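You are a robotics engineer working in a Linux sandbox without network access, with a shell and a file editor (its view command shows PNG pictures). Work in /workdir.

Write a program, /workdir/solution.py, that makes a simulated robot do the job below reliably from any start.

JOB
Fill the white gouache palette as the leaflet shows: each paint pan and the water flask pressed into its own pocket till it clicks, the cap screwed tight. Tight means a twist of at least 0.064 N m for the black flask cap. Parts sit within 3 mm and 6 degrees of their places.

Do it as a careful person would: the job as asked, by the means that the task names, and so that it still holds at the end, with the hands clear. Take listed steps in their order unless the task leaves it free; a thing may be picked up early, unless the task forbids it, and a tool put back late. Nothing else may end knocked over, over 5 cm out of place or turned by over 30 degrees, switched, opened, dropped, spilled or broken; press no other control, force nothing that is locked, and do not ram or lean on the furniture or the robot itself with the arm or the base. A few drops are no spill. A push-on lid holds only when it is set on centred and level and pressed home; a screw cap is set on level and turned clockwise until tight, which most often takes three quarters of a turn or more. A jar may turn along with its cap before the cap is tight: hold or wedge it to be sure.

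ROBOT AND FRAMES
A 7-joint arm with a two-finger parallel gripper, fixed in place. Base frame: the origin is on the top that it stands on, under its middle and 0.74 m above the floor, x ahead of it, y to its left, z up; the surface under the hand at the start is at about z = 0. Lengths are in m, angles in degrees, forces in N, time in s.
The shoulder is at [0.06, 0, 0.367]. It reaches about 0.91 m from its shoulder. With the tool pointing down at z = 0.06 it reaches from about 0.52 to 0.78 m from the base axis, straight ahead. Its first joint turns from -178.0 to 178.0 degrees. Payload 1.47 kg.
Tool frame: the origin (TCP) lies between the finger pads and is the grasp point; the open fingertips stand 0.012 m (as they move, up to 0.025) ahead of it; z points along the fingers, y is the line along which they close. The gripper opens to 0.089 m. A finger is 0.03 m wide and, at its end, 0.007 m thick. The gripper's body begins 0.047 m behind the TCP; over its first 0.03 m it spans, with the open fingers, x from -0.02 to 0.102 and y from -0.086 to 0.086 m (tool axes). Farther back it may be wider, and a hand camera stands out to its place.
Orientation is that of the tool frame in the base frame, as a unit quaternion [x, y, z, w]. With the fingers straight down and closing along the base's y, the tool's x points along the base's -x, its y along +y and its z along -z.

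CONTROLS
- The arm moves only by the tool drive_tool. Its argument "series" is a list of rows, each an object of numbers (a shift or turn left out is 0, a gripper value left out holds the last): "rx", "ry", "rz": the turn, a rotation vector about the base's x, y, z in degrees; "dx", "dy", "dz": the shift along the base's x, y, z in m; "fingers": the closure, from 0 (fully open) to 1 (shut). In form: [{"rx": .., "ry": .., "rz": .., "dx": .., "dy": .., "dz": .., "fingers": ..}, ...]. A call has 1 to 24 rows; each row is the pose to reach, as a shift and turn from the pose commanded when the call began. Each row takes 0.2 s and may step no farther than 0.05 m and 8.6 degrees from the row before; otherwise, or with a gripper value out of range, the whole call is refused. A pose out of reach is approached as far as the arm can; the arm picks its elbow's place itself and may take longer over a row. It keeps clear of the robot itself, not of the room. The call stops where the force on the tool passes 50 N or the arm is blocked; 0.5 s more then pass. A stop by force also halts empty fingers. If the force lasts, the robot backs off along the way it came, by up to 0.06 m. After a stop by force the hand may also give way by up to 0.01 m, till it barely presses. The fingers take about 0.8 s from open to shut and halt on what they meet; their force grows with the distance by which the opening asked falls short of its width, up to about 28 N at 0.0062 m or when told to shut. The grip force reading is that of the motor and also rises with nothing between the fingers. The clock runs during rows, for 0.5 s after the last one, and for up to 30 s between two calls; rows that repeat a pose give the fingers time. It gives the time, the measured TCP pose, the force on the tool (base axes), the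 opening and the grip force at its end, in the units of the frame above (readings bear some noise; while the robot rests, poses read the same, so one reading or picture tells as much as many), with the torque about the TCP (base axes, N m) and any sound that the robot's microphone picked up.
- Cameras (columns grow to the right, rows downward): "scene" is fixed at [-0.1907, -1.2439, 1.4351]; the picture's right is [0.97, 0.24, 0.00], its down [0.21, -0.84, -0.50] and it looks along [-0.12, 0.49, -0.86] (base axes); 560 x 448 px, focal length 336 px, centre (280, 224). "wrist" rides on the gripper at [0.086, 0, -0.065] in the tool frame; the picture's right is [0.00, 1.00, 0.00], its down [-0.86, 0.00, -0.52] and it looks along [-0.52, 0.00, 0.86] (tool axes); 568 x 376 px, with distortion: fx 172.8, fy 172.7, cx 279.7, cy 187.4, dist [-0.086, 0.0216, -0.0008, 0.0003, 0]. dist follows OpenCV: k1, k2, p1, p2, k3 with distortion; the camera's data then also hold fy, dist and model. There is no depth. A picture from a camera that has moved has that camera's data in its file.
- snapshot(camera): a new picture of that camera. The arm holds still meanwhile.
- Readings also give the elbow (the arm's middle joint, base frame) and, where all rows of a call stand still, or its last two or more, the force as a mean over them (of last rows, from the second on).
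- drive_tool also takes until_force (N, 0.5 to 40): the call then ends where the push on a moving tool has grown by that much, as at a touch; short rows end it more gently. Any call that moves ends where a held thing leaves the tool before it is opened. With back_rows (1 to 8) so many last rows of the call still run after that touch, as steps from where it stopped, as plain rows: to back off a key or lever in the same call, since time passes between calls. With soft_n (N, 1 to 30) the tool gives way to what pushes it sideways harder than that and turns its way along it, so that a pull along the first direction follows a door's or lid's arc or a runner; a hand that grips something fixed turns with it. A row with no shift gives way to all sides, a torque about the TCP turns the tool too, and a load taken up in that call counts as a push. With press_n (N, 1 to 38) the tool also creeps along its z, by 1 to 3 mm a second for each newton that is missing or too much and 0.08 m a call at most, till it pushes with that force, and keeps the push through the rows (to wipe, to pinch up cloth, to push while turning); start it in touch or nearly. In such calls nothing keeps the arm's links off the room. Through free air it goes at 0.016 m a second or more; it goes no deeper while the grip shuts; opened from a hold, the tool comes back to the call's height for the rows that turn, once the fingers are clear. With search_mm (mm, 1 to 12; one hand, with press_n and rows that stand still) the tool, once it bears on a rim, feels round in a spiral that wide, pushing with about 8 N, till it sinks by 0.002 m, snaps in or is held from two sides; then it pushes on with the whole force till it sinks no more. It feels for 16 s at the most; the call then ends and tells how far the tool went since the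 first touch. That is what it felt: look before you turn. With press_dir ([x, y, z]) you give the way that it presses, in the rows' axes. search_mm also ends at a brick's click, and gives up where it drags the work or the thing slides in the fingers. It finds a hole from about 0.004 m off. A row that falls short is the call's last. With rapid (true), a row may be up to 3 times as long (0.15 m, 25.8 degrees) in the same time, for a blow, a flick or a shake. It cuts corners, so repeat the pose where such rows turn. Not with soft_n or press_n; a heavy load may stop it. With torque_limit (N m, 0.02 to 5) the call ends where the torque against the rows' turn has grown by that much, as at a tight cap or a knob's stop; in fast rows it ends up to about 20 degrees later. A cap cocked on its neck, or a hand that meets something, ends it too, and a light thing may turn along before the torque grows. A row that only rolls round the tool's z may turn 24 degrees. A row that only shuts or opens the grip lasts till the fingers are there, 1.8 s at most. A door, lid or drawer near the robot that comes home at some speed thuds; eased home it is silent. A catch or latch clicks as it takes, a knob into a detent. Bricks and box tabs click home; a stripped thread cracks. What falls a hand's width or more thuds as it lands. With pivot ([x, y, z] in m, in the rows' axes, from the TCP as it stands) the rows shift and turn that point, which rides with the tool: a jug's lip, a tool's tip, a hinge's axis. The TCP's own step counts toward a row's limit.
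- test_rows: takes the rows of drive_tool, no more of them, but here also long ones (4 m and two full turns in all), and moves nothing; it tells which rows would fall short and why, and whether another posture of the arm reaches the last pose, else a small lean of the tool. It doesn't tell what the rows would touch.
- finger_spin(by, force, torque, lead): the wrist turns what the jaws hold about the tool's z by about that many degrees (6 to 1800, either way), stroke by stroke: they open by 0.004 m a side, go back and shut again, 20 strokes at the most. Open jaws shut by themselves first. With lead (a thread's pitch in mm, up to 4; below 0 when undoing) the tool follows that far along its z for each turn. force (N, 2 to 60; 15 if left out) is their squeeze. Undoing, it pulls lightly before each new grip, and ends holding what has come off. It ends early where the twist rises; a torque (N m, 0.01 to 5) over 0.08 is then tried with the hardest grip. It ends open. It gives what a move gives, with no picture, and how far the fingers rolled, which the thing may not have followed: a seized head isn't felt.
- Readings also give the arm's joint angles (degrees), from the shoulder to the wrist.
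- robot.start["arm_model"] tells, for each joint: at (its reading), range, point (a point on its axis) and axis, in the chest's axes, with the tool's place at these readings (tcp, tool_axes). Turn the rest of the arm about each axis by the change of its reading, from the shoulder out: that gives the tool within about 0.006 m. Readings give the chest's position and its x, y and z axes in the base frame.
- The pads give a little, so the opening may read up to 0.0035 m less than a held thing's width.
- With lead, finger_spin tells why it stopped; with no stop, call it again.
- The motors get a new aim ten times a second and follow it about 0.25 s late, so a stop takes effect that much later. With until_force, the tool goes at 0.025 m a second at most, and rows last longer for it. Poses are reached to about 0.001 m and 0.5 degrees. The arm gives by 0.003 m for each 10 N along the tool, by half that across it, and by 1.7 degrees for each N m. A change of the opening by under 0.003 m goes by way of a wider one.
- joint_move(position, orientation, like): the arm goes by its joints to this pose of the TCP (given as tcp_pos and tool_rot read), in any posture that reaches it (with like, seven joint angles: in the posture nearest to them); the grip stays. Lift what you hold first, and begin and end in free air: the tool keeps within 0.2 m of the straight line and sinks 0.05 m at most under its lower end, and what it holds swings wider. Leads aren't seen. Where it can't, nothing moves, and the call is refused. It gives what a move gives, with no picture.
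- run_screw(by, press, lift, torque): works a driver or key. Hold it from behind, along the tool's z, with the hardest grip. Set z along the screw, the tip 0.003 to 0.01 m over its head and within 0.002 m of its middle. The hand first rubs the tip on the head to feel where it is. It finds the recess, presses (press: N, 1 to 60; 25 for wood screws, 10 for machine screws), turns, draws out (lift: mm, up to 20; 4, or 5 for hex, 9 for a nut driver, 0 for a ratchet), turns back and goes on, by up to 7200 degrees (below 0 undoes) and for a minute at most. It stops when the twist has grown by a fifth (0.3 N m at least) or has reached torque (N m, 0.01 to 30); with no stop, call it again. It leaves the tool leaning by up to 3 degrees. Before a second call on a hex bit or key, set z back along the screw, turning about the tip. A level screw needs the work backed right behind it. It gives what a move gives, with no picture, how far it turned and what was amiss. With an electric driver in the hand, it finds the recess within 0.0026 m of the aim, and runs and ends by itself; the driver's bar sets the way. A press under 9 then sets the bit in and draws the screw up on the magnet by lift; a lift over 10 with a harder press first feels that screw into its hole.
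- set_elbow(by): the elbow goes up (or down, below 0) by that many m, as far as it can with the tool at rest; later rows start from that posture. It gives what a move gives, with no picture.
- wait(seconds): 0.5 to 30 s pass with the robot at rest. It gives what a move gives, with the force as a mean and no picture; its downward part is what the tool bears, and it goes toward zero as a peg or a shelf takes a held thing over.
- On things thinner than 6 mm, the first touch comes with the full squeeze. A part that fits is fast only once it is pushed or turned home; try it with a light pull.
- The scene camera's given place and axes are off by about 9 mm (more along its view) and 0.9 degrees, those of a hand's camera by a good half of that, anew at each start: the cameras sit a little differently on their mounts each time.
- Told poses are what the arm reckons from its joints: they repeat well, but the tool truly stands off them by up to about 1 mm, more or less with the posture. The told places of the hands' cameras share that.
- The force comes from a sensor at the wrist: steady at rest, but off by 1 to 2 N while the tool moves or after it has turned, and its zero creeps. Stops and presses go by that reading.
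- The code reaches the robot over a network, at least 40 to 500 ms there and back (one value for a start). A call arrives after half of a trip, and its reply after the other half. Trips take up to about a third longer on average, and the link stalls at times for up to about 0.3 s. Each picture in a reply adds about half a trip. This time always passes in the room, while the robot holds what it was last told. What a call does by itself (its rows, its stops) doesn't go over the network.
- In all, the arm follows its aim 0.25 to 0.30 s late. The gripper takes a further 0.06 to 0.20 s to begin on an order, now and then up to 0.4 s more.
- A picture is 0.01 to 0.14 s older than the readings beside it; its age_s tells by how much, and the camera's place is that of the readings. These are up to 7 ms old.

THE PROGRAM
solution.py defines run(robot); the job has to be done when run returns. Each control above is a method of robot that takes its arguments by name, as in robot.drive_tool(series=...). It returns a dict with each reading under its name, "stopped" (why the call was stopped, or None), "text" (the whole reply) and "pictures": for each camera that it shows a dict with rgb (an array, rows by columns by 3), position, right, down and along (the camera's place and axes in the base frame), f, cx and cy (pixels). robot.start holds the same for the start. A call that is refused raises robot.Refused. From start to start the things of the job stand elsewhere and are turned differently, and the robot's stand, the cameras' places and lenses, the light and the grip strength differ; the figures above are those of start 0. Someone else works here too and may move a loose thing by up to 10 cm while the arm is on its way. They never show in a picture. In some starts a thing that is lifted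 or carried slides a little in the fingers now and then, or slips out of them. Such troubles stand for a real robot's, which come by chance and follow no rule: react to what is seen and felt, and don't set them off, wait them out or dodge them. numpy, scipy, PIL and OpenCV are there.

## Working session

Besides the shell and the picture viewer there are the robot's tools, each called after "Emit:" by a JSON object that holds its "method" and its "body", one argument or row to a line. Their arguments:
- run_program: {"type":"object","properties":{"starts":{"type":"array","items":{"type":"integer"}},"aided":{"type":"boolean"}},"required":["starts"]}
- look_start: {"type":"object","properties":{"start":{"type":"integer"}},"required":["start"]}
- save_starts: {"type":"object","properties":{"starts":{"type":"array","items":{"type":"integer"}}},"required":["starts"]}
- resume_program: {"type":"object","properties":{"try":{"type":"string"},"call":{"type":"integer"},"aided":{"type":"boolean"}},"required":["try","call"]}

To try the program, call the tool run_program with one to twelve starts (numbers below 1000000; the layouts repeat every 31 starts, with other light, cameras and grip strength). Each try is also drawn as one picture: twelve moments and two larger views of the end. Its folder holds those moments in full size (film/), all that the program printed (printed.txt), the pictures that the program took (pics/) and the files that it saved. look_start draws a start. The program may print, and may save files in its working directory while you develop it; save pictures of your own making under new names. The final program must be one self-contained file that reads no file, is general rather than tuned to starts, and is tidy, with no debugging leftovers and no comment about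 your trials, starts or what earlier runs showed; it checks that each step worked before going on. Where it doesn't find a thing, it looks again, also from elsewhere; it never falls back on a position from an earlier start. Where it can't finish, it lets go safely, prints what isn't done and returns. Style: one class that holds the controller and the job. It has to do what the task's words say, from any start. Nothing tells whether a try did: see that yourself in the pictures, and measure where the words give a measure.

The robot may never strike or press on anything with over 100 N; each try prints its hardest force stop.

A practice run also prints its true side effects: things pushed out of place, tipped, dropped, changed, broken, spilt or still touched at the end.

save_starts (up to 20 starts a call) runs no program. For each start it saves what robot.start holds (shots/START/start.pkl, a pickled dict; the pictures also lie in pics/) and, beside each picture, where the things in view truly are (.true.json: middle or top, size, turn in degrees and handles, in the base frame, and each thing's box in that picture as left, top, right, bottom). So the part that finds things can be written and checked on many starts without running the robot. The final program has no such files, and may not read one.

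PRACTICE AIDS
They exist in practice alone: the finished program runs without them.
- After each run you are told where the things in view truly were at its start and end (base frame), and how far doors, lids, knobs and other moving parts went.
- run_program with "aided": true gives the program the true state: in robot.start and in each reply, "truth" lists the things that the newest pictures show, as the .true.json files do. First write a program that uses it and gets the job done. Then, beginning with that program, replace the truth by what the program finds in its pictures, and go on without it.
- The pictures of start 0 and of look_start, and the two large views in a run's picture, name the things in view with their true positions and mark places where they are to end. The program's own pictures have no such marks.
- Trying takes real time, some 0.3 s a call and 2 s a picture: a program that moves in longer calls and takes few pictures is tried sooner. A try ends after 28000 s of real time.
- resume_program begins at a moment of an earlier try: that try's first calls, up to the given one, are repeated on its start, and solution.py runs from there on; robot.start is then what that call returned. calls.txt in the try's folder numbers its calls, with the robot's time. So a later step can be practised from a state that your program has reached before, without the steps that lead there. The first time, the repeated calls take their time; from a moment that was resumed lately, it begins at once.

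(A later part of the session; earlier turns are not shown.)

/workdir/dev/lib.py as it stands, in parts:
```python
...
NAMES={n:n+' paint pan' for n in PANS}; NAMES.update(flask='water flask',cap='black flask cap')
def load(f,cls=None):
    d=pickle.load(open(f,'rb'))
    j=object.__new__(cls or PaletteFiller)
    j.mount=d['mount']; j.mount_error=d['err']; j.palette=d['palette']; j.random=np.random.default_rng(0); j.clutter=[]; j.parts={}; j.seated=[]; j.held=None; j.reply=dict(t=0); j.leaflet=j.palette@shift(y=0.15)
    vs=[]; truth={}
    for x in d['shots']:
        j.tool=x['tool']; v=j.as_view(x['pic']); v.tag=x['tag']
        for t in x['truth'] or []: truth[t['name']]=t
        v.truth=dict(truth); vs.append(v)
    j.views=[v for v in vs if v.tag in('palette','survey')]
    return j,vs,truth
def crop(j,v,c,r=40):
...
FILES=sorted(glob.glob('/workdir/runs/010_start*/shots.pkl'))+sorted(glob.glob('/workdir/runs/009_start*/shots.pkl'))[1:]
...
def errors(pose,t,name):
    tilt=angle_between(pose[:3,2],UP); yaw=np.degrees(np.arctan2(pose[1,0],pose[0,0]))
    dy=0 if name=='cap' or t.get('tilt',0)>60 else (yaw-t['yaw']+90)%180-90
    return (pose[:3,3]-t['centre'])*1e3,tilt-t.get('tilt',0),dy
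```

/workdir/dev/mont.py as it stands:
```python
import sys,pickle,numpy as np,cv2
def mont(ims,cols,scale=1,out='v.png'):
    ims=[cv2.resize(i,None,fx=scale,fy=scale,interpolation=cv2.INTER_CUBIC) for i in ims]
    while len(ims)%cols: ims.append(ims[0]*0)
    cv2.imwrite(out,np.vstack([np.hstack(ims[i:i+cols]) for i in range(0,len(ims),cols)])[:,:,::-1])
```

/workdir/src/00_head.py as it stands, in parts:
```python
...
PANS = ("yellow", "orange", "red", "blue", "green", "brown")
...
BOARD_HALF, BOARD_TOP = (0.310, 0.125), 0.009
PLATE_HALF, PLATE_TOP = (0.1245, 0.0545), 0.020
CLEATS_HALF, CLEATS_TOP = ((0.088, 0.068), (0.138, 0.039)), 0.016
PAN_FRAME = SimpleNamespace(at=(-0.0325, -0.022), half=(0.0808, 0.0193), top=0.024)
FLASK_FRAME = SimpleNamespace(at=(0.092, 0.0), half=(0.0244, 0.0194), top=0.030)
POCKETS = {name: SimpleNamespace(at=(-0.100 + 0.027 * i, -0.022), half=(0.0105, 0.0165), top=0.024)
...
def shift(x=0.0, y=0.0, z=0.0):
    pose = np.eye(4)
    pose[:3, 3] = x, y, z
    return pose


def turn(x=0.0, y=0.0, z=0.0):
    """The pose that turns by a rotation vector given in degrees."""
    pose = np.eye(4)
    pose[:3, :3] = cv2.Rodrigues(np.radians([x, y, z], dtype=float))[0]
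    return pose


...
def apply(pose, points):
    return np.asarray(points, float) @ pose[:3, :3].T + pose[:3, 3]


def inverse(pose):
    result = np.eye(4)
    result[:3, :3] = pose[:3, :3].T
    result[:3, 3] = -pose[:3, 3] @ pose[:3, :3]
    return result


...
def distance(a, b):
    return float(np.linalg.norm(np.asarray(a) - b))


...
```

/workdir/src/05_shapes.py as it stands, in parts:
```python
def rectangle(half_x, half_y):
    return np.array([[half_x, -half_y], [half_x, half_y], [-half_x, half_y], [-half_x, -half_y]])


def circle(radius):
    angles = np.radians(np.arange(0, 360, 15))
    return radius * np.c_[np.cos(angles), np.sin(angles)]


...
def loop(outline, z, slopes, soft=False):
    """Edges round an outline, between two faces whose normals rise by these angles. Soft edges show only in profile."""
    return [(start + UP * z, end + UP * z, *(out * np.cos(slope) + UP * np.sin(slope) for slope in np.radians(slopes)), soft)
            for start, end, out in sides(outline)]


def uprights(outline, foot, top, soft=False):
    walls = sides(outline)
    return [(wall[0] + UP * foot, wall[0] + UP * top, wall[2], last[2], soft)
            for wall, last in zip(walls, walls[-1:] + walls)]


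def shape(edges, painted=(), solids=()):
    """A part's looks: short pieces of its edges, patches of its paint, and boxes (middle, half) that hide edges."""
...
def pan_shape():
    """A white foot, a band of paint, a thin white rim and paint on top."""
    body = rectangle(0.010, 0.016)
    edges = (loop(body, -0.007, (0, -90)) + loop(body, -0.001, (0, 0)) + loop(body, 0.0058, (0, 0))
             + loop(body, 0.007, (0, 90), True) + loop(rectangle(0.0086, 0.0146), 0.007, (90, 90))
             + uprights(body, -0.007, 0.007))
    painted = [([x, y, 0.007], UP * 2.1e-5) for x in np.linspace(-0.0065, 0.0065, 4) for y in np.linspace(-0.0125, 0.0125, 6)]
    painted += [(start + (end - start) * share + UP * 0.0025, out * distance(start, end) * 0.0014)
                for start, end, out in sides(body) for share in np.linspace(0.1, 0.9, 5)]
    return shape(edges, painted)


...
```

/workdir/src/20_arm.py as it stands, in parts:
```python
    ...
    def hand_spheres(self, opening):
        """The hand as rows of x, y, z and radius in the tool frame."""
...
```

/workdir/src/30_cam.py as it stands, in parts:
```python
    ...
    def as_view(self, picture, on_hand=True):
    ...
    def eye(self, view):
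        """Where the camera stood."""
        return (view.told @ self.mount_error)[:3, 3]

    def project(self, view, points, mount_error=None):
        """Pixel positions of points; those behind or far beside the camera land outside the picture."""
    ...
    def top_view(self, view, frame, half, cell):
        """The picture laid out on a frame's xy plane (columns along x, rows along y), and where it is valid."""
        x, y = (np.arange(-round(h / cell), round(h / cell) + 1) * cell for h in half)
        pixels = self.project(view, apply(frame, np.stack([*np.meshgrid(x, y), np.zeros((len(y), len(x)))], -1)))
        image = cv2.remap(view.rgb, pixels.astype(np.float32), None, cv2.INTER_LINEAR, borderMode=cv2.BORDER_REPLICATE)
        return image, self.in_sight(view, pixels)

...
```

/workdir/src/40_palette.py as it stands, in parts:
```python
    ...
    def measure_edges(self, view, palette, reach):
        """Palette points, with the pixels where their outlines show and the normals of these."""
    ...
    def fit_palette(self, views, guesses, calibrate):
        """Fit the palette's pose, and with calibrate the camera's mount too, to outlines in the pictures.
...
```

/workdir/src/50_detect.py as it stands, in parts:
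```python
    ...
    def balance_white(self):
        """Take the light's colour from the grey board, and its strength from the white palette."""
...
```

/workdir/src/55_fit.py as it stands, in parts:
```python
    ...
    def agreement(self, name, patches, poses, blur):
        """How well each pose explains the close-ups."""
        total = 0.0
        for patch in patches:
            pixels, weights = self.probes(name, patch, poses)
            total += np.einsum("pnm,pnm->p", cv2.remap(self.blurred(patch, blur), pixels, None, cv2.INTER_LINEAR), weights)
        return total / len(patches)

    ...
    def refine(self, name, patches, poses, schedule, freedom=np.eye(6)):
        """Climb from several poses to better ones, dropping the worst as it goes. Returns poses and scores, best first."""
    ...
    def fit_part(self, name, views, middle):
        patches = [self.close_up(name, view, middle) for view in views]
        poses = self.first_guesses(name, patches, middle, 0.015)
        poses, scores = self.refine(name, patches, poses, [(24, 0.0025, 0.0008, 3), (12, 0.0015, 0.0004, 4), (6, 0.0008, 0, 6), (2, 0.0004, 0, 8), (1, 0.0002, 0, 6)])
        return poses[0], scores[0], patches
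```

View /workdir/v.png

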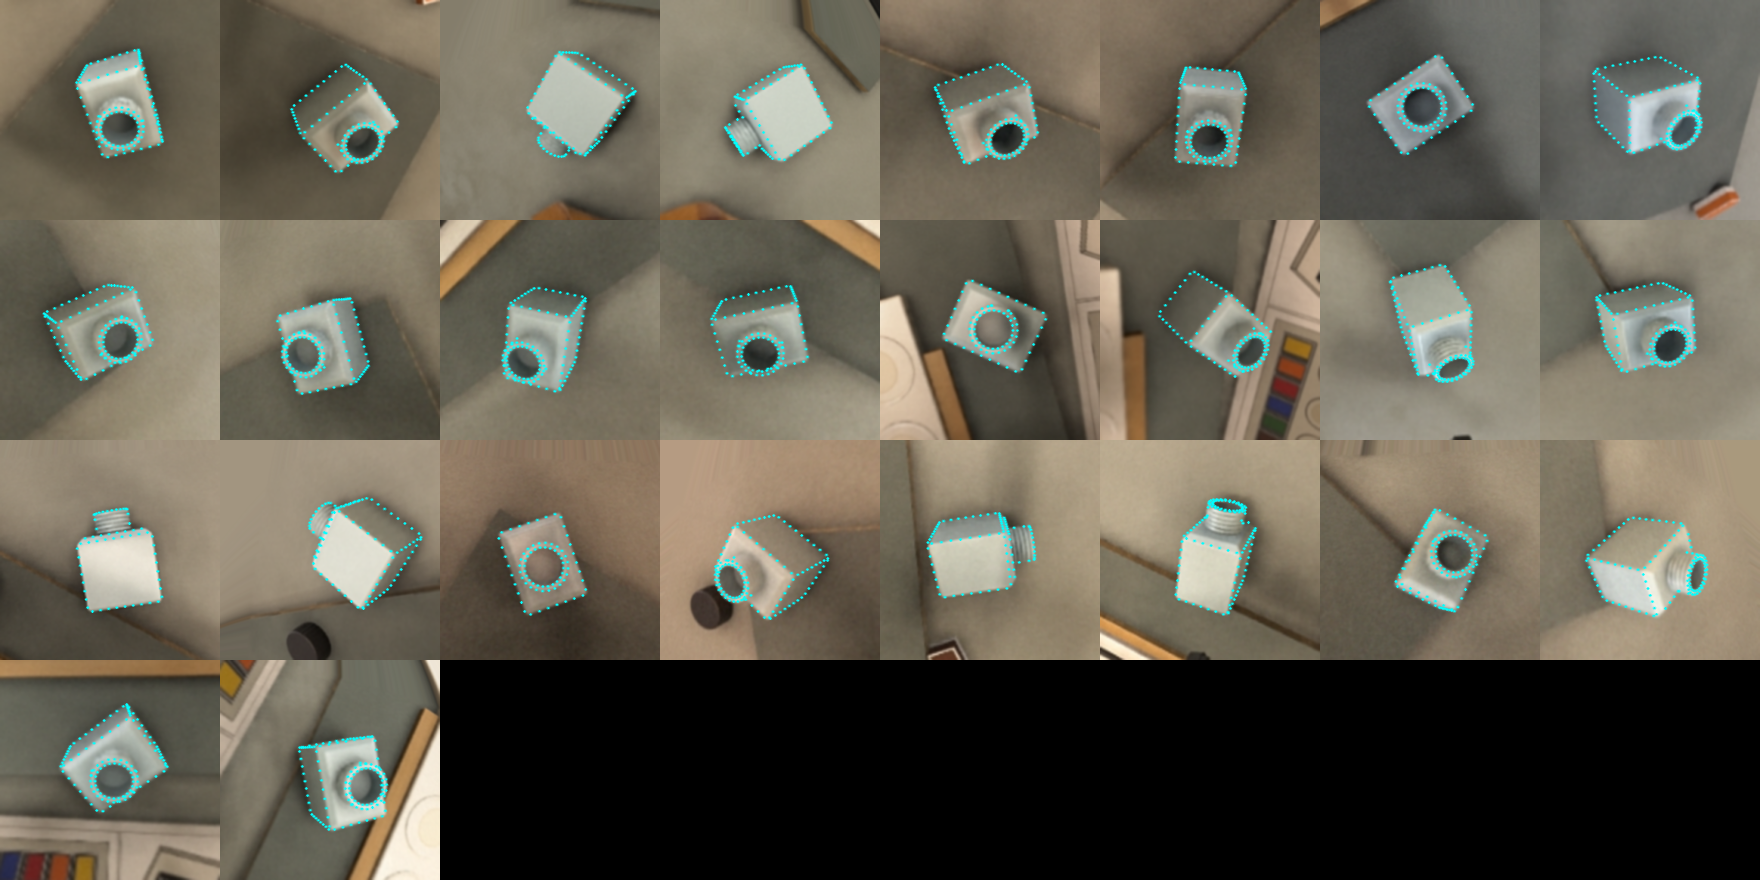

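```bash
cd /workdir && cat > dev/t_dims.py <<'E'
exec(open('dev/lib.py').read())
def pan(a=0.010,b=0.016,foot=-0.001,rim=0.0058,ia=0.0086,ib=0.0146,bot=-0.007):
    body = rectangle(a, b)
    edges = (loop(body, bot, (0, -90)) + loop(body, foot, (0, 0)) + loop(body, rim, (0, 0))
             + loop(body, 0.007, (0, 90), True) + loop(rectangle(ia, ib), 0.007, (90, 90)) + uprights(body, bot, 0.007))
    return shape(edges)
def flask(a=0.02,b=0.015,r=0.0098,h=0.008,sh=0.011,bot=-0.026):
    body, neck = rectangle(a, b), circle(r)
    edges = (loop(body, bot, (0, -90)) + loop(body, sh, (0, 45)) + uprights(body, bot, sh)
             + loop(rectangle(0.0175, 0.0125), sh+0.0025, (45, 90), True) + loop(neck, 0.026, (0, 90))
             + loop(circle(h), 0.026, (90, 90)) + uprights(neck, 0.015, 0.026, True))
    return shape(edges, solids=[((0.0, 0.0, -0.007), (0.0175, 0.0125, 0.018)), ((0.0, 0.0, 0.019), (0.0068, 0.0068, 0.0065))])
def cap(r=0.015,bot=-0.0075,rt=0.015):
    rim = circle(r)
    return shape(loop(rim, bot, (0, -90)) + loop(circle(rt), 0.0075, (0, 90)) + uprights(rim, bot, 0.0075, True))
errs=[]
data={k:[] for k in ('pan','flask','cap')}
for f in FILES:
    j,vs,T=load(f); j.balance_white(); errs.append(j.mount[:3,:3]@j.mount_error[:3,3]*1e3)
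    for n in ('yellow','blue','flask','cap'):
        w=[v for v in vs if v.tag==n]
        if len(w)<2: continue
        t=w[-1].truth[NAMES[n]]
        pose,s,P=j.fit_part(n,w,np.array(t['centre'],float)); data['pan' if n in PANS else n].append([n,pose,P,t])
print(np.round(errs,1),np.mean(errs,0))
import inspect
for k,fn in (('pan',pan),('flask',flask),('cap',cap)):
    d={p:v.default for p,v in inspect.signature(fn).parameters.items()}
    def ev(d):
        m=fn(**d); tot=0
        for n,pose,P,t in data[k]:
            SHAPES[n]=m; tot+=j.agreement(n,P,pose[None],0)[0]
        return tot/len(data[k])
    for it in range(5):
        for p in d:
            c=[(ev({**d,p:d[p]+e}),d[p]+e) for e in np.arange(-4,5)*0.0001]; d[p]=round(max(c)[1],5)
        ev(d)
        for x in data[k]: x[1]=j.refine(x[0],x[2],x[1][None],[(1,0.0004,0,5),(1,0.0002,0,4)])[0][0]
        print(k,d,round(ev(d),4),np.median([errors(x[1],x[3],x[0])[0] for x in data[k]],0).round(2))
E
python dev/t_dims.py
```

```text
[[ -2.1   3.8   3.9]
 [ -1.3   3.9  -0.9]
 [  1.1  -0.4   0.7]
 [ -6.7  -4.    3.3]
 [  3.3  -0.9 -10.8]
 [ -1.7   2.3  -2.9]
 [ -2.4   1.9  -1.2]
 [  1.5   4.1  -3.9]
 [  1.3   5.2  -4.9]
 [ -5.5  -1.9   2.5]
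 [  0.7  -2.5  -4. ]
 [  1.5   0.9   5.1]
 [ -7.3  -0.8   3.3]] [-1.36346224  0.9021293  -0.7557146 ]
pan {'a': np.float64(0.0101), 'b': np.float64(0.0161), 'foot': np.float64(-0.0011), 'rim': np.float64(0.0058), 'ia': np.float64(0.0086), 'ib': np.float64(0.0146), 'bot': np.float64(-0.0066)} 0.1387 [-0.2   0.18  1.55]
pan {'a': np.float64(0.0102), 'b': np.float64(0.0162), 'foot': np.float64(-0.001), 'rim': np.float64(0.0059), 'ia': np.float64(0.0086), 'ib': np.float64(0.0146), 'bot': np.float64(-0.0062)} 0.1408 [-0.23  0.2   1.42]
pan {'a': np.float64(0.0102), 'b': np.float64(0.0162), 'foot': np.float64(-0.001), 'rim': np.float64(0.0059), 'ia': np.float64(0.0087), 'ib': np.float64(0.0146), 'bot': np.float64(-0.0059)} 0.1415 [-0.19  0.25  1.41]
pan {'a': np.float64(0.0102), 'b': np.float64(0.0162), 'foot': np.float64(-0.0009), 'rim': np.float64(0.0059), 'ia': np.float64(0.0087), 'ib': np.float64(0.0146), 'bot': np.float64(-0.0058)} 0.1417 [-0.2   0.25  1.41]
pan {'a': np.float64(0.0102), 'b': np.float64(0.0162), 'foot': np.float64(-0.0009), 'rim': np.float64(0.006), 'ia': np.float64(0.0087), 'ib': np.float64(0.0146), 'bot': np.float64(-0.0058)} 0.1417 [-0.19  0.28  1.39]
flask {'a': np.float64(0.0199), 'b': np.float64(0.0149), 'r': np.float64(0.0099), 'h': np.float64(0.0078), 'sh': np.float64(0.011), 'bot': np.float64(-0.0258)} 0.1477 [-0.27  0.09  1.68]
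flask {'a': np.float64(0.0199), 'b': np.float64(0.0149), 'r': np.float64(0.0099), 'h': np.float64(0.0078), 'sh': np.float64(0.011), 'bot': np.float64(-0.0257)} 0.1479 [-0.21  0.08  1.73]
flask {'a': np.float64(0.0199), 'b': np.float64(0.0149), 'r': np.float64(0.0099), 'h': np.float64(0.0078), 'sh': np.float64(0.011), 'bot': np.float64(-0.0257)} 0.1479 [-0.22  0.08  1.73]
flask {'a': np.float64(0.0199), 'b': np.float64(0.0149), 'r': np.float64(0.0099), 'h': np.float64(0.0078), 'sh': np.float64(0.011), 'bot': np.float64(-0.0257)} 0.1479 [-0.22  0.08  1.73]
flask {'a': np.float64(0.0199), 'b': np.float64(0.0149), 'r': np.float64(0.0099), 'h': np.float64(0.0078), 'sh': np.float64(0.011), 'bot': np.float64(-0.0257)} 0.1479 [-0.21  0.08  1.73]
cap {'r': np.float64(0.015), 'bot': np.float64(-0.0072), 'rt': np.float64(0.0149)} 0.0615 [-0.27  0.01  1.07]
cap {'r': np.float64(0.0151), 'bot': np.float64(-0.0069), 'rt': np.float64(0.0149)} 0.062 [-0.28 -0.    1.01]
cap {'r': np.float64(0.0152), 'bot': np.float64(-0.0067), 'rt': np.float64(0.0149)} 0.0623 [-0.21 -0.    0.98]
cap {'r': np.float64(0.0152), 'bot': np.float64(-0.0067), 'rt': np.float64(0.0149)} 0.0624 [-0.21 -0.    0.98]
cap {'r': np.float64(0.0152), 'bot': np.float64(-0.0067), 'rt': np.float64(0.0149)} 0.0624 [-0.21 -0.01  0.98]
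```

```bash
cd /workdir && cat > dev/t_heights.py <<'E'
exec(open('dev/lib.py').read())
R=[]
for f in FILES:
    j,vs,T=load(f); views=vs[1:5]
    edges=[j.measure_edges(v,j.palette,2.0) for v in views]
    def mis(x):
        pal=j.palette@shift(*x[:2]/1000)@turn(z=x[2]); err=j.mount_error@shift(*x[4:7]/1000)@turn(*x[7:10]); o=[]
        for v,(p,px,n) in zip(views,edges):
            p=p.copy(); z=p[:,2].copy()
            p[np.isclose(z,0.024),2]+=x[10]/1000; p[np.isclose(z,0.030),2]+=x[11]/1000
            o.append(((j.project(v,apply(pal,p),err)-px)*n).sum(1)+x[3])
        return np.concatenate(o+[x*0.05])
    r=least_squares(mis,np.zeros(12),loss='cauchy',f_scale=0.3); R.append(r.x); print(r.x.round(2),np.median(np.abs(r.fun)).round(3))
print(np.median(R,0).round(2))
E
python dev/t_heights.py
```

```text
[-0.01 -0.   -0.   -0.16  0.1  -0.04 -0.03 -0.02 -0.02 -0.01 -0.    0.06] 0.132
[ 0.02  0.01 -0.01 -0.34  0.1  -0.09 -0.06 -0.03 -0.02 -0.01  0.03 -0.1 ] 0.172
[-0.    0.    0.01 -0.17 -0.2  -0.26 -0.13 -0.09  0.05  0.02  0.1   0.15] 0.124
[ 0.01  0.02 -0.   -0.3  -0.2   0.3   0.1   0.09  0.04  0.01  0.04 -0.12] 0.195
[ 0.04  0.02 -0.03 -0.2   0.09 -0.29  0.01 -0.07 -0.03  0.   -0.01 -0.66] 0.128
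[-0.01 -0.   -0.01 -0.22 -0.    0.03  0.01  0.01 -0.    0.01 -0.09  0.15] 0.151
[ 0.02  0.01  0.02 -0.27  0.02 -0.04 -0.09 -0.03 -0.   -0.01  0.14 -0.07] 0.177
[ 0.    0.01  0.01 -0.11 -0.04  0.24  0.02  0.06  0.01 -0.    0.18 -0.11] 0.136
[ 0.01  0.    0.02 -0.12  0.19  0.1  -0.12  0.   -0.04 -0.03  0.34  0.03] 0.142
[-0.   -0.    0.   -0.2  -0.06  0.02  0.13  0.03  0.02  0.01 -0.33  0.01] 0.149
[-0.3   1.6  -0.68 -0.13  0.54  0.84  1.33 -0.35 -0.52  0.49  0.07 -0.32] 0.089
[ 0.01  0.   -0.01 -0.34  0.07 -0.11  0.15  0.   -0.02  0.   -0.4  -0.82] 0.173
[-0.01  0.01  0.01 -0.26  0.04 -0.05  0.02 -0.01 -0.01 -0.01 -0.13  0.02] 0.164
[ 0.    0.01 -0.   -0.2   0.04 -0.04  0.01 -0.01 -0.01  0.    0.03 -0.07]
```

```bash
cd /workdir && sed -i 's/PLATE_HALF, PLATE_TOP = (0.1245, 0.0545), 0.020/PLATE_HALF, PLATE_TOP = (0.1245, 0.0545), 0.019/; s/(0.138, 0.039)), 0.016/(0.138, 0.039)), 0.0155/; s/top=0.024/top=0.023/g; s/top=0.030/top=0.029/' src/00_head.py && sed -i 's/loop(body, -0.007, (0, -90)) + loop(body, -0.001, (0, 0)) + loop(body, 0.0058, (0, 0))/loop(body, -0.0063, (0, -90)) + loop(body, -0.001, (0, 0)) + loop(body, 0.0059, (0, 0))/; s/uprights(body, -0.007, 0.007))/uprights(body, -0.0063, 0.007))/' src/05_shapes.py && python - <<'E'
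p='/workdir/dev/lib.py'; s=open(p).read()
s=s.replace("    return j,vs,truth","    j.note=lambda *a:None\n    if not d.get('new'): j.fit_palette(vs[1:5],[j.palette]*4,True)\n    return j,vs,truth")
open(p,'w').write(s)
E
python - <<'E'
exec(open('dev/lib.py').read())
ims=[]
for f in FILES[:12]:
    j,vs,T=load(f); j.balance_white()
    st=[]
    for v in j.views:
        im,ok=j.top_view(v,j.palette@shift(y=0.0),(0.6,0.35),0.002)
        d=distance(j.eye(v),j.palette[:3,3])
        x,y,h=apply(inverse(j.palette),j.eye(v)); r,c=np.indices(ok.shape)*0.002
        w=ok*(h*h/((c-0.6-x)**2+(r-0.35-y)**2+h*h)**2)
        st.append((w,im))
    W=np.array([s[0] for s in st]); I=np.array([s[1] for s in st]); k=W.argmax(0)
    im=np.take_along_axis(I,k[None,...,None],0)[0]/j.white*230*(W.max(0)>0)[...,None]
    ims.append(im.clip(0,255).astype(np.uint8)[::-1])
mont(ims,3,1)
E
```

```text
(no output)
```

View /workdir/v.png

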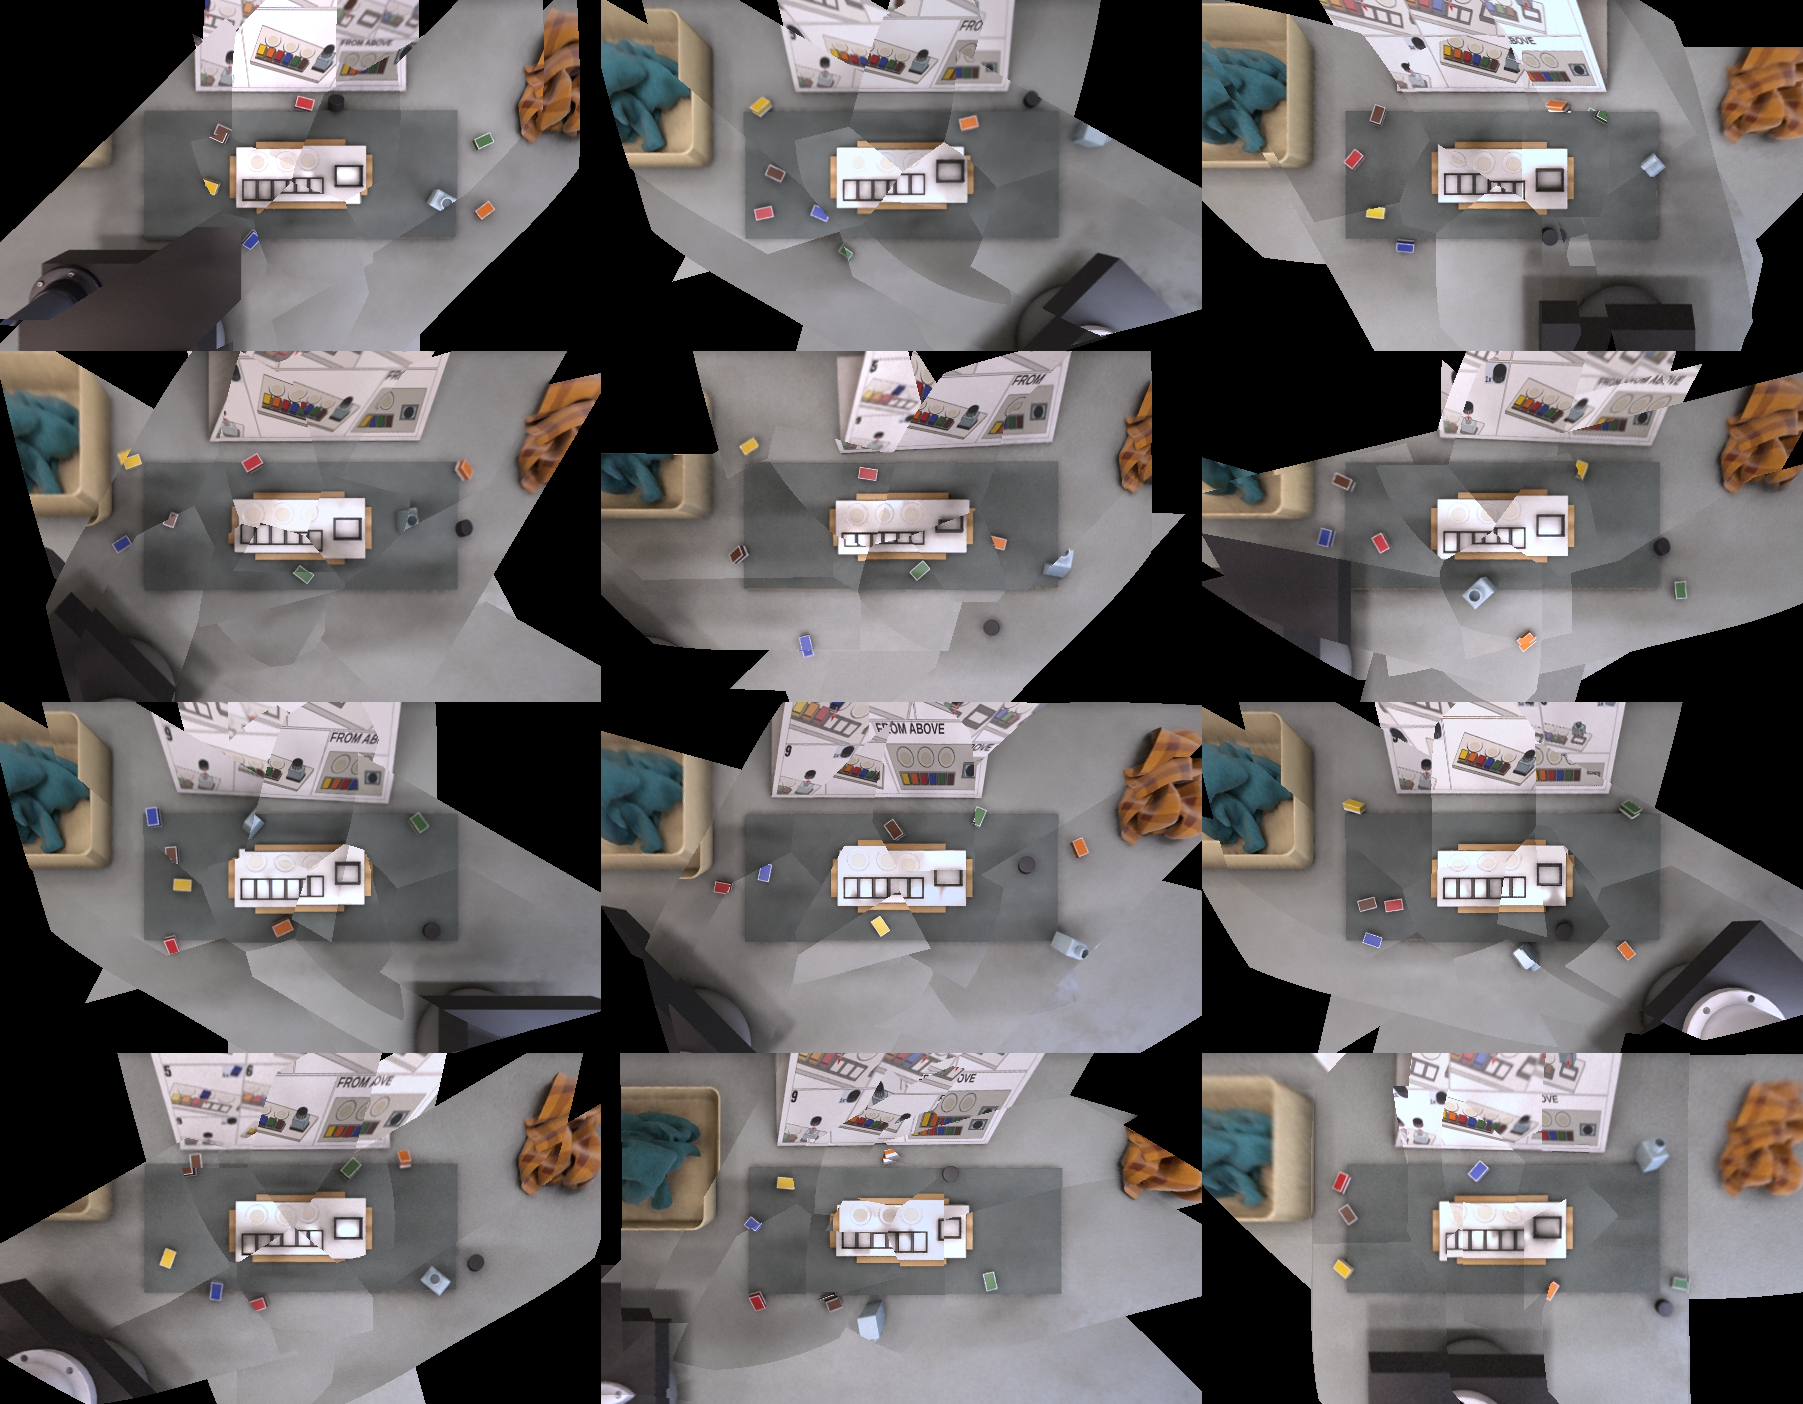

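```bash
cd /workdir && python - <<'E'
exec(open('dev/lib.py').read())
ims=[]
def box(j,v,im,lo,hi,col):
    for a in range(3):
        for s in itertools.product((0,1),repeat=2):
            o=[k for k in range(3) if k!=a]; P=np.zeros((30,3)); P[:,a]=np.linspace(lo[a],hi[a],30)
            for k,ss in zip(o,s): P[:,k]=(lo,hi)[ss][k]
            px=j.project(v,P)*1.5+0.25
            for p in px:
                if abs(p).max()<2000: cv2.circle(im,tuple(p.round().astype(int).tolist()),1,col,-1)
for f,idx in (('010_start1',(5,6,23)),('010_start16',(6,23)),('010_start23',(10,))):
    j,vs,T=load(f'runs/{f}/shots.pkl')
    for i in idx:
        v=vs[i]; im=cv2.resize((255*(v.rgb/255)**0.6).astype(np.uint8),None,fx=1.5,fy=1.5,interpolation=cv2.INTER_CUBIC)
        box(j,v,im,(-0.14,-0.135,0.0),(0.135,0.225,0.1),(0,255,0)); ims.append(im[:420])
mont(ims,2,1)
E
```

```text
(no output)
```

View /workdir/v.png

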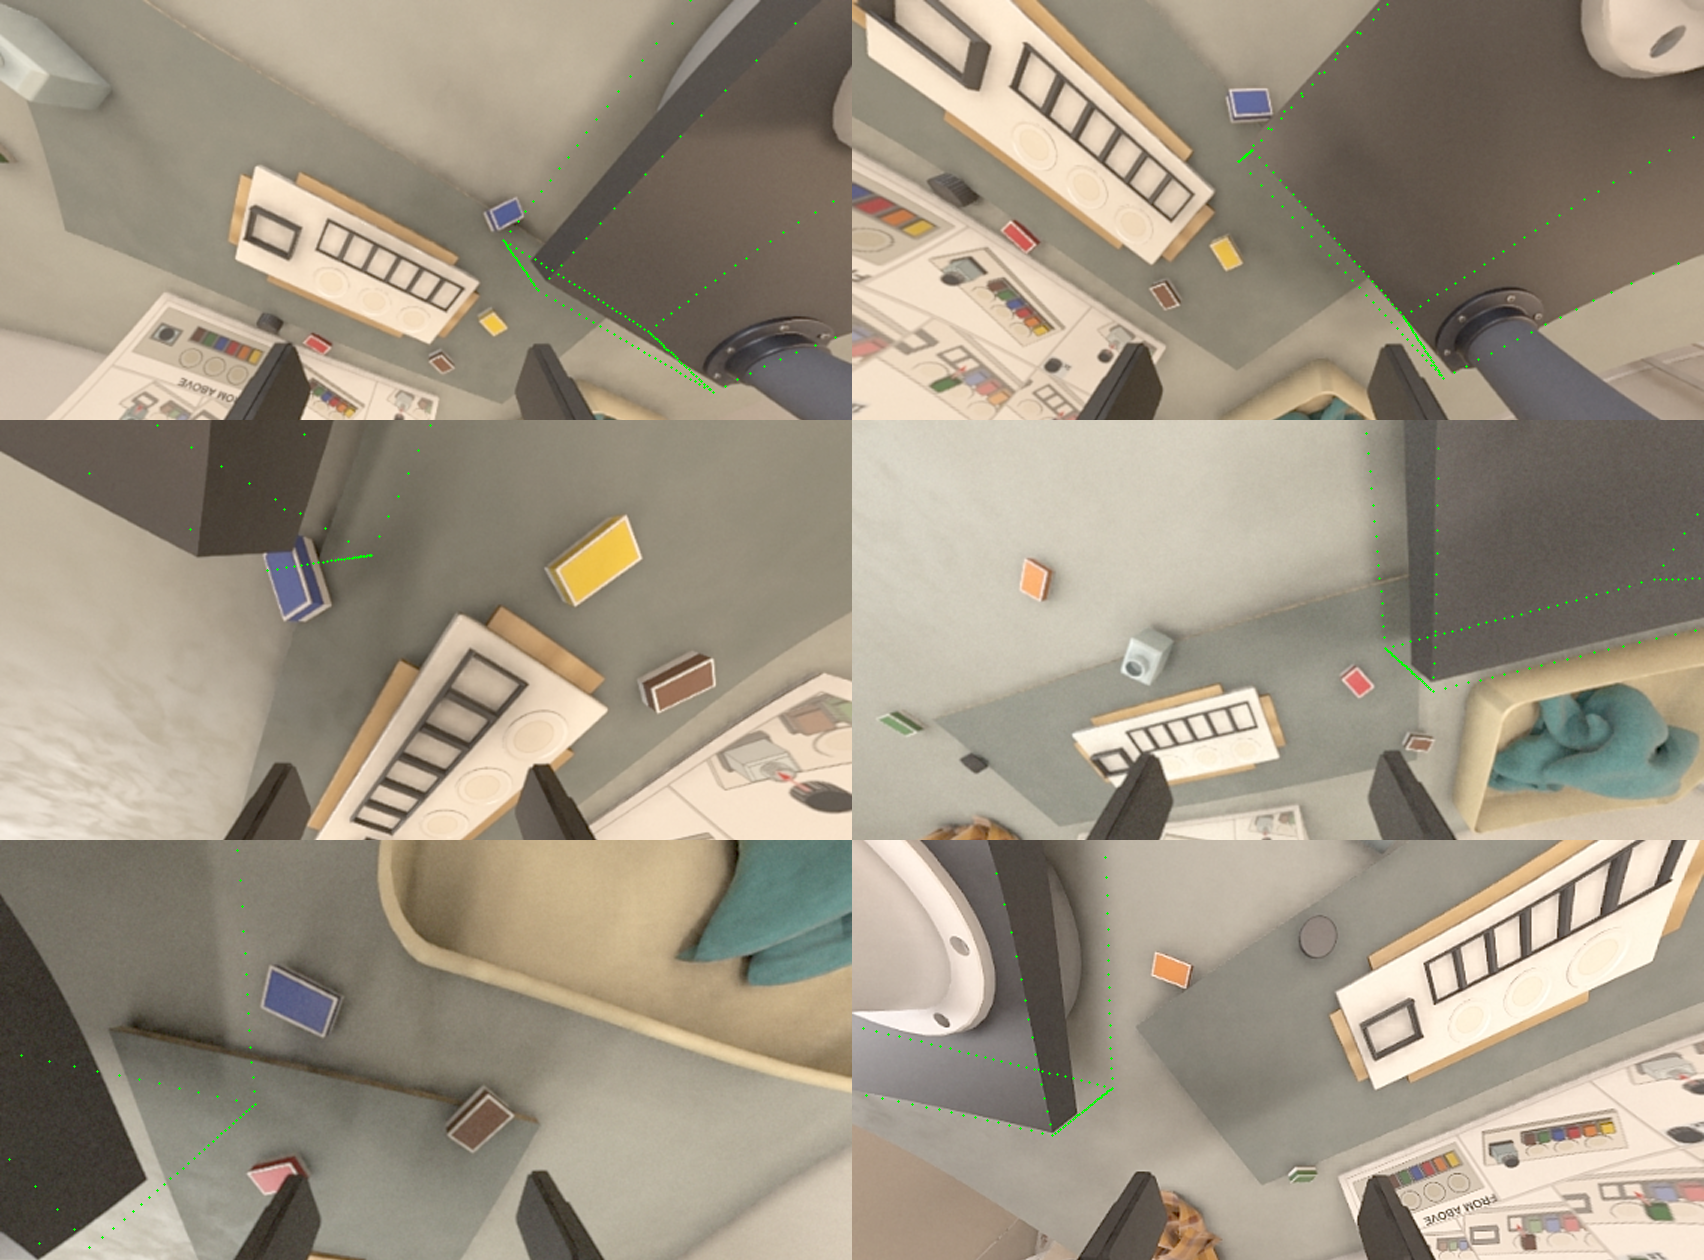

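```bash
cd /workdir && python - <<'E'
exec(open('dev/lib.py').read())
j,vs,T=load('runs/010_start1/shots.pkl')
def tri(j,obs,x0):
    r=least_squares(lambda x: np.concatenate([j.project(v,x)-(np.array(p)-0.25)/1.5 for v,p in obs]),x0); return r.x.round(4),r.fun.round(1)
print(tri(j,[(vs[5],(549,281)),(vs[6],(415,150)),(vs[23],(198,136))],[0.13,0.22,0.1]))
print(tri(j,[(vs[5],(532,262)),(vs[23],(298,132))],[0.13,0.22,0.07]))
print(tri(j,[(vs[5],(718,385)),(vs[6],(1452-852,372))],[-0.13,0.22,0.1]))
def onz(j,v,p,z):
    r=least_squares(lambda x: j.project(v,np.r_[x,z])-(np.array(p)-0.25)/1.5,[0.1,0.1]); return r.x.round(4)
print('post',[onz(j,vs[6],(p[0]-852,p[1]),0.105) for p in ((1438,335),(1540,305),(1490,290))])
j,vs,T=load('runs/010_start16/shots.pkl')
print(onz(j,vs[6],(1432-852,682-420),0.1),onz(j,vs[6],(1410-852,665-420),0.065),onz(j,vs[23],(146,1182-840),0.065))
j,vs,T=load('runs/010_start23/shots.pkl')
print(onz(j,vs[10],(1054-852,1133-840),0.1),onz(j,vs[10],(1076-852,1113-840),0.065),'foot',onz(j,vs[10],(1080-852,975-840),0.0))
E
```

```text
(array([0.1371, 0.2148, 0.101 ]), array([ -2.4,  -0.8, -13.1,  -3. ,  -0.1,  -3.7]))
(array([0.1365, 0.2172, 0.0692]), array([-2. ,  0.6, -0.3, -0.5]))
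(array([-0.1517,  0.2164,  0.0917]), array([ 0.6, -0.5, -0.7,  0.3]))
post [array([-0.0733,  0.2026]), array([-0.1053,  0.1254]), array([-0.0593,  0.1514])]
[0.1358 0.2164] [0.1368 0.2171] [0.1459 0.208 ]
[ 0.137  -0.1321] [ 0.1338 -0.133 ] foot [ 0.1068 -0.0186]
```

```bash
cd /workdir && python - <<'E'
exec(open('dev/lib.py').read())
d=pickle.load(open('runs/006_start0/shots.pkl','rb'))
print([(x['tag'],x['w']) for x in d])
j,vs,T=load(FILES[0]); j.mount_error=np.eye(4)
ims=[]
for x in d[:6]:
    j.tool=shift(*x['tcp']); j.tool[:3,:3]=Rotation.from_quat(x['rot']).as_matrix()
    v=j.as_view(x['pic']); im=cv2.resize((255*(v.rgb/255)**0.6).astype(np.uint8),None,fx=1.5,fy=1.5,interpolation=cv2.INTER_CUBIC)
    S=j.hand_spheres(x['w']); S=S[S[:,3]==0]
    for p in j.project(v,apply(j.tool,S[:,:3]))*1.5+0.25: cv2.circle(im,tuple(p.round().astype(int).tolist()),1,(0,255,0),-1)
    ims.append(im)
mont(ims,2,1)
E
```

```text
[('held yellow paint pan', 0.032), ('above', 0.032), ('touch', 0.032), ('pushed', 0.032), ('released', 0.0449), ('held orange paint pan', 0.032), ('above', 0.032), ('touch', 0.032), ('pushed', 0.032), ('released', 0.0441), ('held red paint pan', 0.032), ('above', 0.032), ('touch', 0.032), ('pushed', 0.032), ('released', 0.0449), ('held blue paint pan', 0.032), ('above', 0.032), ('touch', 0.032), ('pushed', 0.032), ('released', 0.0441), ('held water flask', 0.03), ('above', 0.03), ('touch', 0.03), ('pushed', 0.03), ('released', 0.0526), ('held black flask cap', 0.03), ('above', 0.03), ('touch', 0.03), ('spun', 0.0452), ('released', 0.053)]
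```

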